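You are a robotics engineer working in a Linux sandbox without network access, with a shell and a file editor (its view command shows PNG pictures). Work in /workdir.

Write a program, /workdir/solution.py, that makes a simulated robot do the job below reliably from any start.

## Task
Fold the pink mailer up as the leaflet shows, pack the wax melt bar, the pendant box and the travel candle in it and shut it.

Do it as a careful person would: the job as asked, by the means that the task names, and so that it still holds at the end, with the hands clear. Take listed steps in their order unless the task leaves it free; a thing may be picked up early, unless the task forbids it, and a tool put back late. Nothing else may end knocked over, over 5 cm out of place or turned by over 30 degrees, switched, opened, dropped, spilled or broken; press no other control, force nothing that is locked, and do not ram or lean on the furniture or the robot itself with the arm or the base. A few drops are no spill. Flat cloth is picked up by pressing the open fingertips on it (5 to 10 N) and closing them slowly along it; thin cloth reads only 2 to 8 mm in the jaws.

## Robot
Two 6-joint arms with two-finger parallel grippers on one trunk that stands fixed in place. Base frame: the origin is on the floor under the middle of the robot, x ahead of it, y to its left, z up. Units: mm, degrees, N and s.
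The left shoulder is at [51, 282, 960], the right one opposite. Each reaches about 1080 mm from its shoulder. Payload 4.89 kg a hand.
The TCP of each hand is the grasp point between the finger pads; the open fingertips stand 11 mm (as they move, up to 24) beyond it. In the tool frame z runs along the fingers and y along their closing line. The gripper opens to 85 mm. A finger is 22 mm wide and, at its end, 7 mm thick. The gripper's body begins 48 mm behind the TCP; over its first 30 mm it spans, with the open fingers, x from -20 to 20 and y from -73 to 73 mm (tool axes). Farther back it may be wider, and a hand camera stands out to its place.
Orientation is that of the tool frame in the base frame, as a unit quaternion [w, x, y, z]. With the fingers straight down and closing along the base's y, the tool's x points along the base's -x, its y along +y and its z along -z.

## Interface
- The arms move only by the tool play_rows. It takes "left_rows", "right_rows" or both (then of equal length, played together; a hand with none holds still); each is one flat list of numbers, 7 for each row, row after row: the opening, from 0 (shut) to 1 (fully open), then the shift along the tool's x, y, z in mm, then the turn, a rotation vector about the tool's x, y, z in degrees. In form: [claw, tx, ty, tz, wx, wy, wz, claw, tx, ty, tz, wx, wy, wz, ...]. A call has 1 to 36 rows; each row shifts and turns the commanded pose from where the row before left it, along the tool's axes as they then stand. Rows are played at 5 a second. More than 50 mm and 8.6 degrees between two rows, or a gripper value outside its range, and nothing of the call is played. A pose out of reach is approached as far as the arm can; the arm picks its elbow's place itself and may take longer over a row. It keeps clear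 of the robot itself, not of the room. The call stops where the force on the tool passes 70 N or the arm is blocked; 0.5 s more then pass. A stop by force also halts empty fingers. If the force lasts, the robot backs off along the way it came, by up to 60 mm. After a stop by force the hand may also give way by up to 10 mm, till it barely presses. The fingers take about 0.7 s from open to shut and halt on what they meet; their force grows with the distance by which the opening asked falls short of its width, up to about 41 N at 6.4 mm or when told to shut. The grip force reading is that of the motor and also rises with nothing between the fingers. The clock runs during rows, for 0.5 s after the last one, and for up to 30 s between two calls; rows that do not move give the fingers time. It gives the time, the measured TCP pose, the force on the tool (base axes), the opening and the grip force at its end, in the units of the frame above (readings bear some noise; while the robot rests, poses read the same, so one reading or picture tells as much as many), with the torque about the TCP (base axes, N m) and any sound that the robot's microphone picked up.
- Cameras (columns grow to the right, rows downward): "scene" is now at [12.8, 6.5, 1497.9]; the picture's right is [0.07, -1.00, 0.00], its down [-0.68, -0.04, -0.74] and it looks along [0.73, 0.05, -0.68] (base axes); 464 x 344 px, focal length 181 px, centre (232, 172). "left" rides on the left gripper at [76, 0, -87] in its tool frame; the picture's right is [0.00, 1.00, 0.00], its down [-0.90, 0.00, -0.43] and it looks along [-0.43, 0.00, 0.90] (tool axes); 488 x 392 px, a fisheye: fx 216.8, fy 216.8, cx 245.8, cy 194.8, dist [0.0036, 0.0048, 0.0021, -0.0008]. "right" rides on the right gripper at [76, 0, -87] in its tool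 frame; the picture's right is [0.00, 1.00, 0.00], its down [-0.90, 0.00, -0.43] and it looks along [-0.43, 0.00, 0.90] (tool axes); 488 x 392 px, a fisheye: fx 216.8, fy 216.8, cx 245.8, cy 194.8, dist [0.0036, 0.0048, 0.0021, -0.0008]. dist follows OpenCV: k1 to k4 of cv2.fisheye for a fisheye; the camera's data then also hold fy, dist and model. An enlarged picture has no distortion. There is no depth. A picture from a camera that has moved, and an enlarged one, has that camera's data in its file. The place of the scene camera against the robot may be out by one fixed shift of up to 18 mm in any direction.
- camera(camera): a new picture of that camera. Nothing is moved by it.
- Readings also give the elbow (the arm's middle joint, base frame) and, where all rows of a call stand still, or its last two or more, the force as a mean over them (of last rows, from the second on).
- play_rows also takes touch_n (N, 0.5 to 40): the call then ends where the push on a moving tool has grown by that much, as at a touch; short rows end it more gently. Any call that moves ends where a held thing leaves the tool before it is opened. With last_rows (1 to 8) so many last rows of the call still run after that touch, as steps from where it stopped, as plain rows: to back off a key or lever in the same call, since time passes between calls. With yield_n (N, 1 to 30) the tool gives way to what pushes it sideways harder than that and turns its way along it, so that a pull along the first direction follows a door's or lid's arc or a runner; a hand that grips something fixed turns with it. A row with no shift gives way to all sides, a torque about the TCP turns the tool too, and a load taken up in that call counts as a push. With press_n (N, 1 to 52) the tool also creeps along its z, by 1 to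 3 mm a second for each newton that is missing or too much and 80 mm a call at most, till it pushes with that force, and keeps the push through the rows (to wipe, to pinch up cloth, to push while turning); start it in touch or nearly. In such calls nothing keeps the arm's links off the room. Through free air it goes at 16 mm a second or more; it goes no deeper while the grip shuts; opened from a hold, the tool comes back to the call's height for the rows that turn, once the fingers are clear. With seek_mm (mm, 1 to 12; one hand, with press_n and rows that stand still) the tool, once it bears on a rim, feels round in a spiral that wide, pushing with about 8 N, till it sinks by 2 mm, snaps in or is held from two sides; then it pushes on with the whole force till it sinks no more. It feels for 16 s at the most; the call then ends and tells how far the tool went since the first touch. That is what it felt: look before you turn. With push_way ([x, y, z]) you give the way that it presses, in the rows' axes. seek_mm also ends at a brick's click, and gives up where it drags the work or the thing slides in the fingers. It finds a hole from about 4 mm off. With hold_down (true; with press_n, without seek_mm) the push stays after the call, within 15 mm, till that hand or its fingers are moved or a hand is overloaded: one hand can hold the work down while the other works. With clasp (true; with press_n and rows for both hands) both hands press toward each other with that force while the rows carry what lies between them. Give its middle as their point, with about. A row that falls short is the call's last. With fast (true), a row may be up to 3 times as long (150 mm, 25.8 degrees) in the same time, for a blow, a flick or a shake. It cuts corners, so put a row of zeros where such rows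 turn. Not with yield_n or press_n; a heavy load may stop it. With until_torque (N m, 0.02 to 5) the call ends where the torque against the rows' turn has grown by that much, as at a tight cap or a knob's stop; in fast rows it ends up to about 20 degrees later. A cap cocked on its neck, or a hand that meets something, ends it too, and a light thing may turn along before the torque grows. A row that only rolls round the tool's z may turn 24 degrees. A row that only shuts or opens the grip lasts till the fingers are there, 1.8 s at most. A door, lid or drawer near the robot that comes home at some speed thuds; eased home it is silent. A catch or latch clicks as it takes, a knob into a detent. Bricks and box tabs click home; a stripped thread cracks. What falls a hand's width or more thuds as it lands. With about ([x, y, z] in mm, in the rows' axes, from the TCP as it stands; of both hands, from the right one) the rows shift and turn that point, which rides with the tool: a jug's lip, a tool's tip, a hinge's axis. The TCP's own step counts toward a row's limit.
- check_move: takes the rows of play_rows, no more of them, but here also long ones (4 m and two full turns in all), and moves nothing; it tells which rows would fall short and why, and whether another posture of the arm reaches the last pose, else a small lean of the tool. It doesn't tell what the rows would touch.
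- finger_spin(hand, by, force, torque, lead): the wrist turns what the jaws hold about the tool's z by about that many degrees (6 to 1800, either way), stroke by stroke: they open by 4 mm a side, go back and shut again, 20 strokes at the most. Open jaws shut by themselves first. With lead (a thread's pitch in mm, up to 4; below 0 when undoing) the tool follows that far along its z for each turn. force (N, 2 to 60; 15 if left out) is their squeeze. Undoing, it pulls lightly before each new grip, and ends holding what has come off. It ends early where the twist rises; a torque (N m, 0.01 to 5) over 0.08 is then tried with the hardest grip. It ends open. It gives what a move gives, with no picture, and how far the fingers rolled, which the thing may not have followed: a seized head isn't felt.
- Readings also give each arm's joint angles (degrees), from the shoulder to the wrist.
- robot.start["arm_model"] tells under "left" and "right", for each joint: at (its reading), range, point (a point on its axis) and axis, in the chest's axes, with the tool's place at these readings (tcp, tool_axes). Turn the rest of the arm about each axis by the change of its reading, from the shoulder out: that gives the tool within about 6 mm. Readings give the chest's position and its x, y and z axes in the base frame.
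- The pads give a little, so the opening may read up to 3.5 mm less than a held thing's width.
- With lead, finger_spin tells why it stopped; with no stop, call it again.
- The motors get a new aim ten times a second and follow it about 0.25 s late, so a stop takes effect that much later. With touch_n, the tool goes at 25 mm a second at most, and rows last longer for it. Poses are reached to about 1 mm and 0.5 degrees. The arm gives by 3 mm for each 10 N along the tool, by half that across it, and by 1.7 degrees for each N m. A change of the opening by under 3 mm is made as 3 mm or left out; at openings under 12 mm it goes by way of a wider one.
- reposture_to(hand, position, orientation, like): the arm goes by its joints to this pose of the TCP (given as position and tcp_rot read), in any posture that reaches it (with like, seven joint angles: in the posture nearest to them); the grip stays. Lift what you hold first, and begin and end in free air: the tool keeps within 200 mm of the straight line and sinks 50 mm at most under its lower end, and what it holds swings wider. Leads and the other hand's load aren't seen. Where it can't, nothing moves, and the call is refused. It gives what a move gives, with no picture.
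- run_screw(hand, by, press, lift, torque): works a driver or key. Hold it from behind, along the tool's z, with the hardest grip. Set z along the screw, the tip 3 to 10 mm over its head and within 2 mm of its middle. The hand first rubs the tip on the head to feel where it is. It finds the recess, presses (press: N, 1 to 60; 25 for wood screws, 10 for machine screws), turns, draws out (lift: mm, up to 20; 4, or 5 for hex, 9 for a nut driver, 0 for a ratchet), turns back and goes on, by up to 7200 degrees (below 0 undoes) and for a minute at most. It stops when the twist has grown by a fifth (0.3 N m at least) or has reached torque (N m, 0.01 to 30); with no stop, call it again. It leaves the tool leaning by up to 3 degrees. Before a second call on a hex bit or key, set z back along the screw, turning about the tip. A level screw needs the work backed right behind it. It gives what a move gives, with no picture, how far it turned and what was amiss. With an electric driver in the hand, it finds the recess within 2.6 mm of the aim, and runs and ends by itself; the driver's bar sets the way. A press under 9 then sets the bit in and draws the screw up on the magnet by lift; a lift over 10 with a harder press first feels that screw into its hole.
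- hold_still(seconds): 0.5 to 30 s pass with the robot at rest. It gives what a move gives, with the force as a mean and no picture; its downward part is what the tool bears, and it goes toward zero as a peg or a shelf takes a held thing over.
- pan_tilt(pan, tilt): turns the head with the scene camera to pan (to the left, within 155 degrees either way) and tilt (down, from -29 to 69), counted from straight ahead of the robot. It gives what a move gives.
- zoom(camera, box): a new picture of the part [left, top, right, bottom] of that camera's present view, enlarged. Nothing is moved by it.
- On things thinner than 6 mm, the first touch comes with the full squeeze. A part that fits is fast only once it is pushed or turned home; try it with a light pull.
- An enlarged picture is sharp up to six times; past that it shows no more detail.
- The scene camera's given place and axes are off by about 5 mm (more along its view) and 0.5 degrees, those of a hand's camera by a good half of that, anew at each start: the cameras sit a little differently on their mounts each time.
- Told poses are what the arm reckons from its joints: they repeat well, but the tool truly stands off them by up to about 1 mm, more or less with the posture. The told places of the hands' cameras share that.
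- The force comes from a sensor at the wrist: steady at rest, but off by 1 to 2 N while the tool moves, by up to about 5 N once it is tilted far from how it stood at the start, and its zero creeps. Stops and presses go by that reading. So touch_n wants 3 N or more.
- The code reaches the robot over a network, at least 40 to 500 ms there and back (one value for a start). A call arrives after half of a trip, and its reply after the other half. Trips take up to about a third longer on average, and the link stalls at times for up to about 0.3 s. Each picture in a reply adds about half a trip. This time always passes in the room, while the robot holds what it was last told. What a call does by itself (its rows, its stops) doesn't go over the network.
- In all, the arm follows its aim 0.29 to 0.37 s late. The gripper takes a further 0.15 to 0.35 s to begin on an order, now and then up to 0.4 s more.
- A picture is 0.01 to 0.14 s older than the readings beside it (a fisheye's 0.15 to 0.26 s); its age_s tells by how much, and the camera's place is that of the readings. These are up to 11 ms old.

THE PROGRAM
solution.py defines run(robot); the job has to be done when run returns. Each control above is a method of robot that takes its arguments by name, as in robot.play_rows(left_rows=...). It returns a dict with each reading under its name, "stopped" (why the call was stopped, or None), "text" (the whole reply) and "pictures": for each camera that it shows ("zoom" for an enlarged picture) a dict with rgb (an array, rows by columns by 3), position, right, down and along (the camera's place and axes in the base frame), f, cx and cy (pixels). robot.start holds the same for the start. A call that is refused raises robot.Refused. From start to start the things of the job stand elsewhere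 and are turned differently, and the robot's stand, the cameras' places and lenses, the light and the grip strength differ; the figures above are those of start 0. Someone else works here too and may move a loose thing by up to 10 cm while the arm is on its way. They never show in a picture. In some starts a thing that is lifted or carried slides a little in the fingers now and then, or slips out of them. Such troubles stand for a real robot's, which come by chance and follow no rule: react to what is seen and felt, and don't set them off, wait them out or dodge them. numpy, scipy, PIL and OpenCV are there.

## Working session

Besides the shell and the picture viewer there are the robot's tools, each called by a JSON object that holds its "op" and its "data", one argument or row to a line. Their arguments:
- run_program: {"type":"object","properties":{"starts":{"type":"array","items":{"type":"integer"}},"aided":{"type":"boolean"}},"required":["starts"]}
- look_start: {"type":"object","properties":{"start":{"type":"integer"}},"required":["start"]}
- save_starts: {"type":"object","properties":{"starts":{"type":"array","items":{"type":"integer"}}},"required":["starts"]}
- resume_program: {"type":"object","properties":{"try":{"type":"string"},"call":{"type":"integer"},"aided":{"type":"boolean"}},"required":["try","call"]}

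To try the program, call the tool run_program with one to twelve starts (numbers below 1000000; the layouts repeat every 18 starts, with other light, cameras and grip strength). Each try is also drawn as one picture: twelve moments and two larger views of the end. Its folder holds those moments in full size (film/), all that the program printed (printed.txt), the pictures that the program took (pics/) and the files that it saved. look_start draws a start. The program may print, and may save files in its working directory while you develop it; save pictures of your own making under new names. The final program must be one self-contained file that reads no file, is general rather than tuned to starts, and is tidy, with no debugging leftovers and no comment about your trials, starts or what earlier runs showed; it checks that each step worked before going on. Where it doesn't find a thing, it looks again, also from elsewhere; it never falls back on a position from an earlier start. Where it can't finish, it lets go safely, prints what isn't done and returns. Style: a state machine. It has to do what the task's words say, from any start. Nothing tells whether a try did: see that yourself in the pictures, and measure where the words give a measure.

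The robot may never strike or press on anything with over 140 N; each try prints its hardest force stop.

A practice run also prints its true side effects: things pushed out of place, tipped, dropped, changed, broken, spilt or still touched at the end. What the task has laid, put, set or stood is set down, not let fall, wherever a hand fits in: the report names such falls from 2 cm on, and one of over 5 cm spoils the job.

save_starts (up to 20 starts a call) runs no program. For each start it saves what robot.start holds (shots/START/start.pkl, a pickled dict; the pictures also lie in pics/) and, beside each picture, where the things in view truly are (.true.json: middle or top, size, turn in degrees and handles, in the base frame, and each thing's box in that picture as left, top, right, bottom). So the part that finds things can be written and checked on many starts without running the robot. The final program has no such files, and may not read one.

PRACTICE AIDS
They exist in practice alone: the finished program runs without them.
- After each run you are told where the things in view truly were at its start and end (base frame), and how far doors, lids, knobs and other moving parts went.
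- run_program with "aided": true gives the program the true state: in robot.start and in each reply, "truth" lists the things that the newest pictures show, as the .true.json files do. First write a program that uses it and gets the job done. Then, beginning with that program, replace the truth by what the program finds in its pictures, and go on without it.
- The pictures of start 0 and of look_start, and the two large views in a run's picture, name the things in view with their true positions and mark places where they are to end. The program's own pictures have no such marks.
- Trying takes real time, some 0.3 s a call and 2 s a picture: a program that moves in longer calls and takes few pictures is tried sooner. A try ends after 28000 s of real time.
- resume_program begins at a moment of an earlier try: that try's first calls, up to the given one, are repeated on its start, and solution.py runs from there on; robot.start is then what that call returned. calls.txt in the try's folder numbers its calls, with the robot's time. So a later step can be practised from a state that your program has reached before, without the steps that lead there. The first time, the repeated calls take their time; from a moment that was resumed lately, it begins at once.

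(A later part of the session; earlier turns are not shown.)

View /workdir/view/a.png

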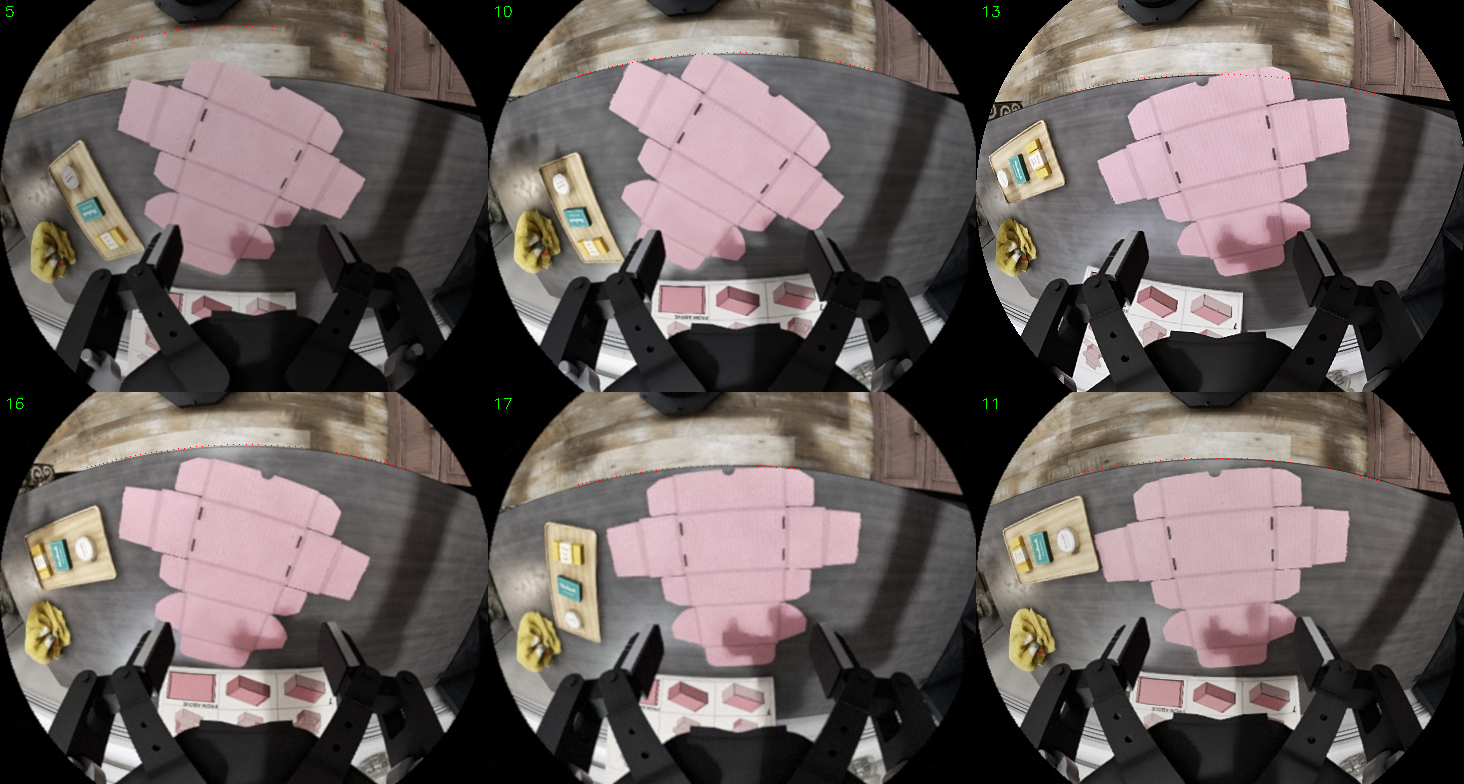

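```bash
cd /workdir; wc -l src/*.py; cat dev/build.sh
```

```text
  181 src/a_geometry.py
  214 src/b_vision.py
   33 src/c_items.py
  279 src/d_arm.py
  536 src/e_job.py
 1243 total
#!/bin/bash
# build.sh [shim]: writes solution.py
cd /workdir; cat src/[a-e]_*.py > src/main.txt; cp src/main.txt solution.py
if [ -n "$1" ]; then cat dev/shim.py >> solution.py; for x in "${@:2}"; do echo "$x" >> solution.py; done; fi
python3 -m py_compile solution.py && wc -l solution.py
```

```bash
cd /workdir; cat src/a_geometry.py src/b_vision.py
```

```text
"""Fold a roll-end mailer, pack a wax melt bar, a pendant box and a travel candle in it, shut it.

The blank is drawn to the table's edge, where the fingers get under its walls. One hand holds it
while the other folds. Card springs back, so each crease is bent past its angle and held a while.

Lengths are in mm, angles in degrees, forces in N. The mailer's frame lies on the table under the
middle of its floor: u runs from the front wall to the back wall, v to the left, z up.
"""
import re
from collections import Counter, namedtuple
from contextlib import suppress

import cv2
import numpy as np
from scipy.spatial.transform import Rotation

LEFT, RIGHT = 1, -1
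NAMES = {LEFT: "left", RIGHT: "right"}
X, Y, Z = np.eye(3)


# ---------------------------------------------------------------------------------------------
# Frames and poses
# ---------------------------------------------------------------------------------------------

def turn(axis, degrees):
    return Rotation.from_rotvec(np.asarray(axis, float) * np.radians(degrees)).as_matrix()


def turn_between(first, second):
    """The rotation vector, in the first axes, that leads to the second."""
    return np.degrees(Rotation.from_matrix(first.T @ second).as_rotvec())


def wrap(degrees, period=360):
    return (degrees + period / 2) % period - period / 2


def steps(first, last, step):
    return np.linspace(first, last, int(np.ceil(abs(last - first) / step)) + 1)


class Pose(namedtuple("Pose", "point axes opening")):
    """A hand's TCP, its axes as columns and its opening from 0 to 1."""

    def shifted(self, u=0.0, v=0.0, z=0.0):
        return self._replace(point=self.point + [u, v, z])

    def backed(self, distance):
        return self._replace(point=self.point - distance * self.axes[:, 2])

    def opened(self, opening):
        return self._replace(opening=opening)


class Frame:
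    """A level frame: its origin in the base frame and its turn about the vertical."""

    def __init__(self, origin, yaw):
        self.origin = np.array(origin, float)
        self.yaw = float(yaw)
        self.axes = turn(Z, yaw)

    def to_base(self, points):
        return np.asarray(points, float) @ self.axes.T + self.origin

    def to_local(self, points):
        return (np.asarray(points, float) - self.origin) @ self.axes

    def pose_to_base(self, pose):
        return Pose(self.to_base(pose.point), self.axes @ pose.axes, pose.opening)

    def pose_to_local(self, pose):
        return Pose(self.to_local(pose.point), self.axes.T @ pose.axes, pose.opening)

    def shifted(self, u=0.0, v=0.0, z=0.0):
        return Frame(self.to_base([u, v, z]), self.yaw)

    def at_height(self, z):
        return Frame([*self.origin[:2], z], self.yaw)

    def near(self, other, distance, degrees):
        return (np.linalg.norm(self.origin[:2] - other.origin[:2]) < distance
                and abs(wrap(self.yaw - other.yaw)) < degrees)


BASE = Frame([0, 0, 0], 0)


# ---------------------------------------------------------------------------------------------
# The mailer: panels on hinges, given as they lie in the flat blank
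# ---------------------------------------------------------------------------------------------

CARD = 3.0
HALF_DEPTH = 54.0
LID_HINGE = 121.5
TUCK_HINGE = 226.5
EAR_HINGE = 89.5
WING_HINGE = 82.0
RIM = 70.0

Panel = namedtuple("Panel", "parent hinge outward outline")


def arc(u, v, radius, first, last, count=5):
    return [(u + radius * np.cos(a), v + radius * np.sin(a))
            for a in np.radians(np.linspace(first, last, count))]


def rectangle(u0, u1, v0, v1):
    return [(u0, v0), (u1, v0), (u1, v1), (u0, v1)]


def mailer_panels():
    front = [(-54, -91), (-54, 91), (-122, 91), *arc(-122, 0, 10, 90, -90), (-122, -91)]
    tuck = [(TUCK_HINGE, -77.5), *arc(266, -57.5, 20, -90, 0), *arc(266, 57.5, 20, 0, 90),
            (TUCK_HINGE, 77.5)]
    ear = [(56.5, EAR_HINGE), (119, EAR_HINGE), (118, 115), (104, 140), (56.5, 140)]
    wing = [(122, WING_HINGE), (217, WING_HINGE), (196, 141), (166, 141), (148, 128), (132, 106)]
    inner = [(-52, 168.3), (52, 168.3), (48.5, 234), (-48.5, 234)]
    panels = {
        "floor": Panel(None, None, None, rectangle(-54, 54, -93.5, 93.5)),
        "front": Panel("floor", -HALF_DEPTH * X, -X, front),
        "back": Panel("floor", HALF_DEPTH * X, X, rectangle(54, LID_HINGE, -91, 91)),
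        "lid": Panel("back", LID_HINGE * X, X, rectangle(LID_HINGE, TUCK_HINGE, -82.5, 82.5)),
        "tuck": Panel("lid", TUCK_HINGE * X, X, tuck),
    }
    for side in (LEFT, RIGHT):
        for name, parent, hinge, outline in (
                ("front ear", "front", EAR_HINGE, [(-u, v) for u, v in ear]),
                ("back ear", "back", EAR_HINGE, ear),
                ("wing", "lid", WING_HINGE, wing),
                ("outer", "floor", 93.5, rectangle(-55.5, 55.5, 93.5, 161)),
                ("top", ("outer", side), 161, rectangle(-52, 52, 161, 168.3)),
                ("inner", ("top", side), 168.3, inner)):
            panels[name, side] = Panel(parent, hinge * side * Y, side * Y,
                                       [(u, v * side) for u, v in outline])
    return panels


PANELS = mailer_panels()


def panel_place(folds, name):
    """The rotation and shift that take a panel from the flat blank to its folded place."""
    panel = PANELS[name]
    if panel.parent is None:
        return np.eye(3), np.zeros(3)
    axes, shift = panel_place(folds, panel.parent)
    own = turn(np.cross(panel.outward, Z), folds.get(name, 0))
    pivot = panel.hinge + CARD / 2 * Z
    return axes @ own, axes @ (pivot - own @ pivot) + shift


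def outer_face(folds, name, u, v):
    """A point on the side of a panel that lay on the table, and the normal there."""
    axes, shift = panel_place(folds, name)
    return axes @ [u, v, 0] + shift, -axes[:, 2]


def loop(outline, height, step=4.0):
    """An outline as a close row of points at a height."""
    corners = np.array(outline, float)
    points = np.vstack([np.linspace(a, b, int(np.linalg.norm(b - a) / step) + 1, endpoint=False)
                        for a, b in zip(corners, np.roll(corners, -1, 0)) if (a != b).any()])
    return np.column_stack([points, np.full(len(points), height)])


def panel_rim(folds, name, eye=None):
    """The rim of the panel's face that is turned to the eye; without one, of its outer face."""
    axes, shift = panel_place(folds, name)
    inside = eye is not None and (eye - shift) @ axes[:, 2] > CARD / 2
    return loop(PANELS[name].outline, CARD * inside) @ axes.T + shift


def carried_by(name):
    """The panel and all that hang on it."""
    return [name] + [further for other, panel in PANELS.items() if panel.parent == name
                     for further in carried_by(other)]


# ---------------------------------------------------------------------------------------------
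# Seeing
# ---------------------------------------------------------------------------------------------

# tint: a map of the picture that is high on the thing and falls by about 1 at its outline.
# faces: gives the thing's faces, as an eye at some place in its frame sees them.
# screens: likewise gives faces whose place is unsure; they hide outline but add none.
Looks = namedtuple("Looks", "tint faces screens", defaults=(lambda eye: [],))


def pinkness(rgb):
    return ((rgb[..., 0] + rgb[..., 2]) / 2 - rgb[..., 1]) / 25


def yellowness(rgb):
    return 8 * (rgb[..., :2].min(-1) - rgb[..., 2]) / (rgb.max(-1) + 25)


def tealness(rgb):
    return 4 * (rgb[..., 1:].min(-1) - rgb[..., 0]) / (rgb.max(-1) + 25)


def paleness(rgb):
    """Bright and of little colour: white and tin stand out from wood, card and a dark table."""
    warmth = (rgb[..., 0] - rgb[..., 1:].mean(-1)) / (rgb[..., 0] + 25)
    return np.maximum(1.5 * np.log(rgb.min(-1) + 25) - 8 * np.abs(warmth + 0.1), 5.3)


def mailer_looks(folds):
    """Once the back wall is up, it and all that it carries may sway."""
    unsure = carried_by("back") if "back" in folds else []
    outsides = [panel_rim(folds, ("outer", side)) for side in (LEFT, RIGHT) if ("outer", side) in folds]
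    return Looks(pinkness,
                 lambda eye: outsides + [panel_rim(folds, name, eye) for name in PANELS if name not in unsure],
                 lambda eye: [panel_rim(folds, name, eye) for name in unsure])


def pick(image, pixels):
    """The image's values at these places; NaN off the picture."""
    flat = (pixels - 0.5).astype(np.float32)
    return cv2.remap(image, flat[..., 0], flat[..., 1], cv2.INTER_LINEAR, borderValue=(np.nan,) * 4)


class View:
    """A hand camera's picture. Its mount is the camera's error of place and turn, in its axes."""

    def __init__(self, picture, mount):
        self.lens = picture
        self.mount = mount
        self.eye = np.array(picture["position"], float)
        self.axes = np.array([picture["right"], picture["down"], picture["along"]], float)
        self.rgb = cv2.GaussianBlur(np.asarray(picture["rgb"], np.float32), (0, 0), 0.7)

    def project(self, points):
        rays = (points - self.eye) @ self.axes.T
        rays = rays + self.mount[:3] + np.cross(np.radians(self.mount[3:]), rays)
        across = np.hypot(rays[..., 0], rays[..., 1]) + 1e-9
        angle = np.arctan2(across, rays[..., 2])
        bent = angle * np.polyval([*self.lens["dist"][::-1], 1], angle ** 2)
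        return (rays[..., :2] * (bent / across)[..., None] * [self.lens["f"], self.lens["fy"]]
                + [self.lens["cx"], self.lens["cy"]])

    def loops(self, frame, faces):
        return [self.project(frame.to_base(face)) for face in faces]

    def from_above(self, image, frame, us, vs):
        """The image laid onto a grid in the frame's level plane."""
        grid = np.stack(np.broadcast_arrays(us[:, None], vs[None, :], 0.0), -1)
        return pick(image, self.project(frame.to_base(grid)))


def piece_middles(loops):
    """A loop's pieces run from each of its points to the next."""
    return np.vstack([(points + np.roll(points, -1, 0)) / 2 for points in loops])


def piece_normals(loops):
    """The outward normals of the pieces of these plane loops."""
    normals = []
    for points in loops:
        along = np.roll(points, -1, 0) - points
        sense = np.sign(np.sum(points[:, 0] * along[:, 1] - points[:, 1] * along[:, 0]))
        length = np.linalg.norm(along, axis=1, keepdims=True) + 1e-9
        normals.append(sense * along[:, ::-1] * [1, -1] / length)
    return np.vstack(normals)


def common_outline(loops, screens, shape, gaps):
    """Which pieces of the loops have free room at each of the gaps outside them; their normals."""
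    fine = 4
    cover = np.zeros((shape[0] * fine, shape[1] * fine), np.uint8)
    for points in loops + screens:
        cv2.fillPoly(cover, [np.int32(points * fine)], 1)
    middles, normals = piece_middles(loops), piece_normals(loops)
    free = np.ones(len(middles), bool)
    for gap in gaps:
        column, row = np.int32((middles + gap * normals) * fine).T
        free &= (column >= 0) & (row >= 0) & (column < cover.shape[1]) & (row < cover.shape[0])
        free[free] = cover[row[free], column[free]] == 0
    return free, normals[free]


def search(view, looks, top, region, cell, yaws):
    """The best match of a thing's plan outline in a region: its frame and a score up to 1.

    region: a frame at the height of the thing's foot and how far to look along its two axes."""
    frame, half_u, half_v = region
    faces = looks.faces(1e4 * Z)
    size = max(np.abs(face[:, :2]).max() for face in faces) + 4 * cell
    free, normals = common_outline([face[:, :2] + size for face in faces], [],
                                   (int(2 * size),) * 2, (1, 2 * cell))
    every = max(1, len(normals) // 48)
    points, normals = piece_middles(faces)[free][::every, :2], normals[::every]
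    margin = int(1.5 * size / cell)
    us, vs = (cell * np.arange(-n, n + 1) for n in
              (int(half_u / cell) + margin, int(half_v / cell) + margin))
    plan = view.from_above(looks.tint(view.rgb), frame.shifted(z=top), us, vs)

    def at(offset):
        row, column = margin + np.rint(offset / cell).astype(int)
        return plan[row:row + len(us) - 2 * margin, column:column + len(vs) - 2 * margin]

    best = (-1.0, None)
    for yaw in yaws:
        spin = turn(Z, yaw)[:2, :2].T
        score = sum(np.fmin(np.fmax(at(point - 2 * cell * normal) - at(point + 2 * cell * normal), 0), 1)
                    for point, normal in zip(points @ spin, normals @ spin)) / len(points)
        score = cv2.blur(score, (3, 3))
        row, column = np.unravel_index(score.argmax(), score.shape)
        if score[row, column] > best[0]:
            origin = frame.to_base([us[row + margin], vs[column + margin], 0])
            best = (float(score[row, column]), Frame(origin, frame.yaw + yaw))
    return best[1], best[0]


def trace(view, frame, looks, reach):
    """Outline points of a thing, the edges found within reach of them, and the normals there."""
    eye = frame.to_local(view.eye)
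    faces = looks.faces(eye)
    free, normals = common_outline(view.loops(frame, faces), view.loops(frame, looks.screens(eye)),
                                   view.rgb.shape, (0.7, 3))
    points = piece_middles(faces)[free]
    if not len(points):
        return points, normals, normals, 0
    pixels = view.project(frame.to_base(points))
    offsets = np.arange(-reach - 1.5, reach + 1.6, 0.25)
    profile = pick(looks.tint(view.rgb), pixels[:, None] + offsets[:, None] * normals[:, None])
    fall = np.nan_to_num(profile[:, :-12] - profile[:, 12:])
    peak = fall.argmax(1)
    found = (fall.max(1) > 0.35) & (peak > 0) & (peak < fall.shape[1] - 1)
    edges = pixels + offsets[6 + peak, None] * normals
    return points[found], edges[found], normals[found], len(points)


def align(views, frame, looks, height_play=0.0, mounts=(), reaches=(8, 5, 3, 2, 2)):
    """Fit a thing's frame to its outline in the views; gives it and the share of outline seen.

    The given mounts, which belong to these views, are fitted along with it and changed in place."""
    # Unknowns: the frame's shift and turn, how far the outline looks grown, and the mounts.
    play = np.array([50, 50, height_play, 20, 0.5] + [3, 3, 5, 0.3, 0.3, 0.3] * len(mounts))
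    amounts = np.zeros(len(play))

    def apply(values):
        for mount, own in zip(mounts, (values * play)[5:].reshape(-1, 6)):
            mount[:] = own
        return Frame(frame.origin + values[:3] * play[:3], frame.yaw + values[3] * play[3])

    def misses(values):
        moved = apply(values)
        return values[4] * play[4] + np.concatenate([
            np.sum((view.project(moved.to_base(points)) - edges) * normals, 1)
            for view, (points, edges, normals, _) in zip(views, traces)])

    for reach in reaches:
        traces = [trace(view, apply(amounts), looks, reach) for view in views]
        for _ in range(3):
            miss = misses(amounts)
            slope = np.column_stack([(misses(amounts + nudge) - miss) / 1e-3
                                     for nudge in 1e-3 * np.eye(len(play))])
            weighted = slope.T / (1 + (3 * miss / reach) ** 2)
            amounts -= np.linalg.solve(weighted @ slope + np.eye(len(play)), weighted @ miss + amounts)
    share = np.sum(np.abs(misses(amounts)) < 1.5) / max(1, sum(count for *_, count in traces))
    return apply(amounts), share


def fold_angle(view, frame, folds, name, angles):
    """The angle at which the rims of a panel and of those on it fit the picture best; its score."""
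    tint, eye = pinkness(view.rgb), frame.to_local(view.eye)

    def score(angle):
        loops = view.loops(frame, [panel_rim({**folds, name: angle}, other, eye)
                                   for other in carried_by(name)])
        middles, normals = piece_middles(loops)[:, None], piece_normals(loops)[:, None]
        profile = pick(tint, middles + np.array([-2, -1, 1, 2])[:, None] * normals)
        return np.nan_to_num(profile[:, :2].max(1) - profile[:, 2:].min(1)).clip(0, 1).mean()

    scores = [score(angle) for angle in angles]
    return angles[np.argmax(scores)], max(scores)


def find_table_edge(view, height):
    """A frame on the table's front edge, found as a straight step of colour; the step's strength."""
    us, vs = np.arange(-300.0, 10), np.arange(-300.0, 301, 4)
    best = (-1.0, None)
    for yaw in steps(-15, 15, 0.25):
        frame = Frame([*view.eye[:2], height], yaw)
        plan = view.from_above(view.rgb, frame, us, vs)
        step = np.linalg.norm(np.log((plan[6:] + 10) / (plan[:-6] + 10)), axis=2)
        strength = np.quantile(np.nan_to_num(step), 0.35, axis=1)
        if strength.max() > best[0]:
            best = (strength.max(), frame.shifted(u=us[3 + strength.argmax()]))
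    return best[1], best[0]
```

```bash
cd /workdir; cat src/c_items.py src/d_arm.py
```

```text
# marks: a tint, the place along the thing's top where it must show, and its least value there.
# end: the side of the mailer that the thing is pushed to; 0 is the middle.
# held_at: the fingertips' height over its foot. They find no room between the candle's neighbours.
Item = namedtuple("Item", "name length width height looks marks end held_at")


def solid_looks(tint, outlines, heights):
    faces = [loop(outline, height, 2.0) for outline in outlines for height in heights]
    return Looks(tint, lambda eye: faces)


BAR_ENDS = [rectangle(15, 42, -21.5, 21.5), rectangle(-42, -15, -21.5, 21.5)]  # beside its label
BAR = Item("wax melt bar", 84, 43, 16, solid_looks(yellowness, BAR_ENDS, (0, 16)),
           [(yellowness, -31, 1.2), (paleness, 0, 5.9), (yellowness, 31, 1.2)], RIGHT, 0.8)
PENDANT = Item("pendant box", 68, 46, 16, solid_looks(tealness, [rectangle(-34, 34, -23, 23)], (0, 16)),
               [(tealness, -22, 0.3), (tealness, 22, 0.3)], LEFT, 0.8)
CANDLE = Item("travel candle", 51, 51, 17, solid_looks(paleness, [arc(0, 0, 25.5, 0, 350, 36)], (17,)),
              [(paleness, -10, 5.9), (paleness, 10, 5.9)], 0, 6.0)
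ITEMS = (BAR, PENDANT, CANDLE)


def spot(view, item, region):
    """The frame at a thing's foot, if the thing shows in this region of the view."""
    yaws = [0] if item.length == item.width else steps(-90, 84, 6)
    place, score = search(view, item.looks, item.height, region, 2.5, yaws)
    place, share = align([view], place, item.looks, 0.5, reaches=(6, 4, 3, 2))
    top, patch = place.shifted(z=item.height), steps(-6, 6, 2)
    marked = all(np.median(view.from_above(tint(view.rgb), top, u + patch, 2 * patch)) > least
                 for tint, u, least in item.marks)
    found = score > 0.5 and share > 0.4 and marked
    return place.at_height(region[0].origin[2]) if found else None


# ---------------------------------------------------------------------------------------------
# The hands
# ---------------------------------------------------------------------------------------------

JAWS = 85.0
PAD = 6.4
DOWN = np.diag([-1.0, 1.0, -1.0])


class Blocked(Exception):
    """A move was stopped by force."""


def tip_reach(opening):
    """How far the fingertips stand beyond the TCP; they swing on links."""
    return np.sqrt(57.2 ** 2 - (opening * JAWS / 2 - 5) ** 2) - 32.5


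def tool_axes(lean=0.0, toward=180.0, roll=0.0, side=LEFT):
    """Fingers down and camera to the front, then rolled about the vertical, then with the hand's
    body leant toward an azimuth (0 is +u, 90 is +v). For the right side the mirror image."""
    return turn(turn(Z, side * toward) @ Y, lean) @ turn(Z, side * roll) @ DOWN


def tips_at(u, v, z, axes=DOWN, opening=0.0):
    """The pose with the middle between the fingertips at this place."""
    return Pose(np.array([u, v, z], float), axes, opening).backed(tip_reach(opening))


def touching(point, normal, axes, opening=0.0, finger=0):
    """The pose in which a fingertip touches a plane over this point of it.

    finger: 1 or -1 for the finger on that side of the tool's y, 0 for the two together."""
    half, reach = opening * JAWS / 2, tip_reach(opening)
    end = ((11, 0, 0), (11, PAD, 0), (7, PAD, 7), (7, 13, 9))
    corners = np.array([[sign * x, which * (half + y), reach - back] for x, y, back in end
                        for sign in (1, -1) for which in ((finger,) if finger else (1, -1))])
    middle = np.array([0, finger * (half + PAD / 2), reach])
    stand_off = -((corners - middle) @ axes.T @ normal).min()
    return Pose(point + stand_off * np.asarray(normal) - axes @ middle, axes, opening)


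def rows_along(start, poses):
    rows = []
    for pose in poses:
        rows += [pose.opening, *start.axes.T @ (pose.point - start.point),
                 *turn_between(start.axes, pose.axes)]
        start = pose
    return [float(number) for number in rows]


class Arm:
    """One arm. It keeps the commanded pose (aim), from which the rows of the next call start."""

    def __init__(self, robot, side):
        self.robot = robot
        self.name = NAMES[side]
        self.mount = np.zeros(6)
        self.reply = robot.start
        self.aim = self.measured()
        self.carrying = False
        self.clicks = 0

    def reading(self, name):
        return np.array(self.reply[f"{self.name}_{name}"], float)

    def measured(self):
        axes = Rotation.from_quat(np.roll(self.reading("tcp_rot"), -1)).as_matrix()
        return Pose(self.reading("position"), axes, min(1.0, float(self.reading("finger_gap")) / JAWS))

    def here(self, frame):
        return frame.pose_to_local(self.aim)

    def tips(self, frame):
        """Where the fingertips are measured to be."""
        pose = self.measured()
        return frame.to_local(pose.backed(-tip_reach(pose.opening)).point)

    def move(self, frame, *poses, pace=40.0, turn_pace=8.0, **options):
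        """Go through the poses, by at most the pace a row. True if a touch ended the move.

        If what the hand carries leaves it, the move ends there and `carrying` turns False."""
        path = [self.aim]
        for pose in map(frame.pose_to_base, poses):
            start = path[-1]
            shift, spin = pose.point - start.point, turn_between(start.axes, pose.axes)
            count = max(np.linalg.norm(shift) / pace, np.linalg.norm(spin) / turn_pace, 1)
            path += [Pose(start.point + part * shift, start.axes @ turn(spin, part), pose.opening)
                     for part in np.linspace(0, 1, int(np.ceil(count - 1e-6)) + 1)[1:]]
        path = path[1:]
        while path:
            stop = self.play(path[:36], options)
            if stop is None:
                path = path[36:]
            elif "left the tool" in stop:
                if self.carrying:
                    self.carrying = False
                    return False
                row = re.search(r"row (\d+)", stop)
                path = path[max(1, int(row.group(1)) - 1 if row else 1):]
            elif "as was asked" in stop:
                return True
            else:
                raise Blocked(f"the {self.name} hand was {stop}")
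        return False

    def play(self, poses, options):
        rows = {f"{self.name}_rows": rows_along(self.aim, poses)}
        self.reply = self.robot.play_rows(**rows, **options)
        self.clicks += sum(line.count("click") for line in self.reply["text"].splitlines()
                           if line.startswith("heard"))
        # The robot's commanded pose is the measured one, but for what the arm gives under load.
        asked, now = poses[-1], self.measured()
        force = now.axes.T @ self.reading("contact_force")
        give = now.axes @ (force * [0.15, 0.15, 0.3]) * (np.linalg.norm(force) > 2.5)
        shift, spin = now.point - give - asked.point, turn_between(asked.axes, now.axes)
        astray = np.linalg.norm(shift) > 1.3 or np.linalg.norm(spin) > 1.2
        trust = 1.0 if astray or self.reply["stopped"] or "press_n" in options else 0.35
        self.aim = Pose(asked.point + trust * shift, asked.axes @ turn(spin, trust), asked.opening)
        return self.reply["stopped"]

    def reaches(self, frame, *poses):
        rows = rows_along(self.aim, [frame.pose_to_base(pose) for pose in poses])
        return "short" not in self.robot.check_move(**{f"{self.name}_rows": rows})["text"]

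    def stay(self, rows=1, **options):
        self.move(BASE, *[self.aim] * rows, **options)

    def grip(self, opening):
        self.move(BASE, self.aim.opened(opening))

    def holds(self, width):
        return bool(abs(self.reading("finger_gap") - width - 1) < 4 and self.reading("grip_force") > 5)

    def lower(self, depth, force, pace=1.5):
        """Go down by the depth at most, till the push has grown by the force. True on a touch."""
        return self.move(BASE, self.aim.shifted(z=-depth), pace=pace, touch_n=force)

    def hold_down(self, force):
        self.stay(5, press_n=force, hold_down=True, push_way=[float(x) for x in -self.aim.axes[2]])

    def wait(self, seconds):
        self.reply = self.robot.hold_still(seconds=seconds)

    def look(self, frame=BASE, *poses):
        """Go through the poses, come to rest and take a picture."""
        if poses:
            self.move(frame, *poses, poses[-1], poses[-1])
        return View(self.robot.camera(camera=self.name)["pictures"][self.name], self.mount)


# ---------------------------------------------------------------------------------------------
# Hand poses for the folds, in the mailer's frame
# ---------------------------------------------------------------------------------------------

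SETTING_TIME = 7.0
LID_AT_REST = -13.0


def both(name, angle):
    return {(name, side): angle for side in (LEFT, RIGHT)}


ERECTED = {"front": 90, "back": 88, "lid": LID_AT_REST, **both("front ear", 90), **both("back ear", 90),
           **both("outer", 90), **both("top", 90), **both("inner", 90)}


def overhead(side, roll=90.0):
    """Clear above the mailer's side; rolled by 90 degrees, the camera is over the mailer."""
    return tips_at(10, side * 106, 230, tool_axes(roll=roll, side=side))


def parked(side):
    return tips_at(-10, side * 200, 200, tool_axes(20, 90, 0, side))


def flat_hold(u, z):
    """The right hand, leaning far to the front, with both open fingertips on the flat blank."""
    return touching(np.array([u, 0, z], float), Z, tool_axes(56), 0.6)


def back_stroke(angle):
    """The left finger lifts the back wall by the tuck flap, then slides down to push the wall."""
    radius = np.interp(angle, [84, 104], [188, 58])
    early, late = np.interp(angle, [62, 84], [0, 1]), np.interp(angle, [104, 134], [0, 1])
    axes = tool_axes(68 - 38 * late, 95 - 35 * early - 45 * late, 5 - 35 * early + 20 * late)
    folds = {"back": angle, "lid": np.interp(radius, [67, 188], [0, 10])}
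    u = HALF_DEPTH + radius
    name = "tuck" if u > TUCK_HINGE else "lid" if u > LID_HINGE else "back"
    return touching(*outer_face(folds, name, u, 58 - 48 * late), axes)


def front_pinch(side, angle=90.0):
    """A pinch on the front wall from its free edge, the hand leaning out to its side."""
    fold = turn(Y, angle - 90)
    place = np.array([-HALF_DEPTH, 0, CARD / 2]) + fold @ [0, side * 48, 36]
    return tips_at(*place, fold @ tool_axes(25, 90, -90, side))


def front_ear_stroke(side, angle):
    axes = tool_axes(np.interp(angle, [0, 90, 160], [14, 10, 8]),
                     np.interp(angle, [0, 90, 160], [140, 90, 70]), 0, side)
    name = "front ear", side
    return touching(*outer_face({"front": 90, name: angle}, name, -78.5, side * (EAR_HINGE + 36)), axes)


def back_ear_stroke(side, angle, height=26.0):
    """The finger comes in under the wing. It ends low, so that it does not tip the wall back."""
    if angle < 0:
        return back_ear_stroke(side, 0, height).shifted(-0.78 * angle, 0.3 * side * angle)
    axes = tool_axes(np.interp(angle, [10, 50, 100, 150], [57, 50, 24, 18]),
                     np.interp(angle, [0, 45, 100, 150], [72, 95, 125, 165]),
                     np.interp(angle, [0, 30], [-18, 0]), side)
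    name, u = ("back ear", side), 52.5 + np.interp(angle, [70, 130], [height, 13])
    return touching(*outer_face({"back": 91, name: angle}, name, u, side * (EAR_HINGE + 36)), axes)


def side_stroke(side, total, opening=0.0):
    """A finger on the inner wall raises the side and rolls it over; total sums its three creases."""
    outer = min(90.0, 0.87 * total)
    rest = (total - outer) / 2
    folds = {("outer", side): outer, ("top", side): min(rest, 90), ("inner", side): rest}
    axes = (turn(X, -side * np.interp(total, [15, 70, 150, 200, 235], [64, 48, 15, 15, 0]))
            @ tool_axes(np.interp(total, [70, 200], [16, 10])))
    u, v = np.interp(total, [15, 70], [-36, -4]), np.interp(total, [150, 180, 225], [214, 207, 219])
    return touching(*outer_face(folds, ("inner", side), u, side * v), axes, opening, -side if opening else 0)


def side_squeeze(side, gap):
    """The jaws astride the double wall, the outer finger keeping to the outer wall."""
    return tips_at(-4, side * min(89.9, 96 - gap / 2), np.interp(gap, [24, 51], [15, 30]),
                   tool_axes(10), gap / JAWS)


def rim_hold(side):
    """Both open fingertips on a side wall's top."""
    return tips_at(-15, side * 98, RIM - 0.8, tool_axes(22, 90, -90, side), 0.6)


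def gripping(item, u, v, z, axes):
    """A light grip on a thing whose foot is at this place."""
    pose = touching(np.array([u, v, z + item.held_at]), Z, axes, item.width / JAWS)
    return pose.opened((item.width - 4) / JAWS)


def wing_stroke(side, angle):
    if angle < 0:
        return wing_stroke(side, 0).shifted(-0.78 * angle, 0.1 * side * angle)
    axes = tool_axes(np.interp(angle, [10, 50, 100, 150], [45, 40, 28, 18]),
                     np.interp(angle, [0, 45, 100, 150], [75, 95, 125, 165]),
                     np.interp(angle, [0, 30], [-15, 0]), side)
    name = "wing", side
    return touching(*outer_face({**ERECTED, name: angle}, name, LID_HINGE + 44, side * (WING_HINGE + 42)), axes)


def tuck_pinch(angle):
    """A pinch on the tuck flap from its end; the lid is pushed back as the flap folds."""
    folds = {**ERECTED, "lid": np.interp(angle, [0, 115], [LID_AT_REST, -25]), "tuck": angle}
    axes, shift = panel_place(folds, "tuck")
    place = axes @ [TUCK_HINGE + 30, 20, CARD / 2] + shift
    return tips_at(*place, axes @ np.column_stack([Y, -Z, -X]))


def lid_stroke(angle):
    """The front finger of the open hand curls the tuck flap in behind the front wall and so draws
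    the lid along; from there on the rear finger presses the lid down."""
    opening = 0.5
    if angle <= 63:
        folds = {**ERECTED, "lid": angle,
                 "tuck": np.interp(angle, [-13, 0, 15, 25, 35, 45], [66, 85, 98, 106, 111, 113])}
        axes = tool_axes(np.interp(angle, [29, 63], [0, 32]), 180, -90)
        return touching(*outer_face(folds, "tuck", TUCK_HINGE + 40, 0), axes, opening, -1)
    along = np.interp(angle, [63, 72, 84, 90], [66, 64, 74, 84])
    point, normal = outer_face({**ERECTED, "lid": angle}, "lid", LID_HINGE + along, 0)
    fall = point[2] + CARD / 2 - np.interp(angle, [63, 70, 90], [78, 76, 73])
    axes = tool_axes(np.degrees(np.arcsin(fall / (opening * JAWS + PAD))), 180, -90)
    return touching(point, normal, axes, opening, 1)
```

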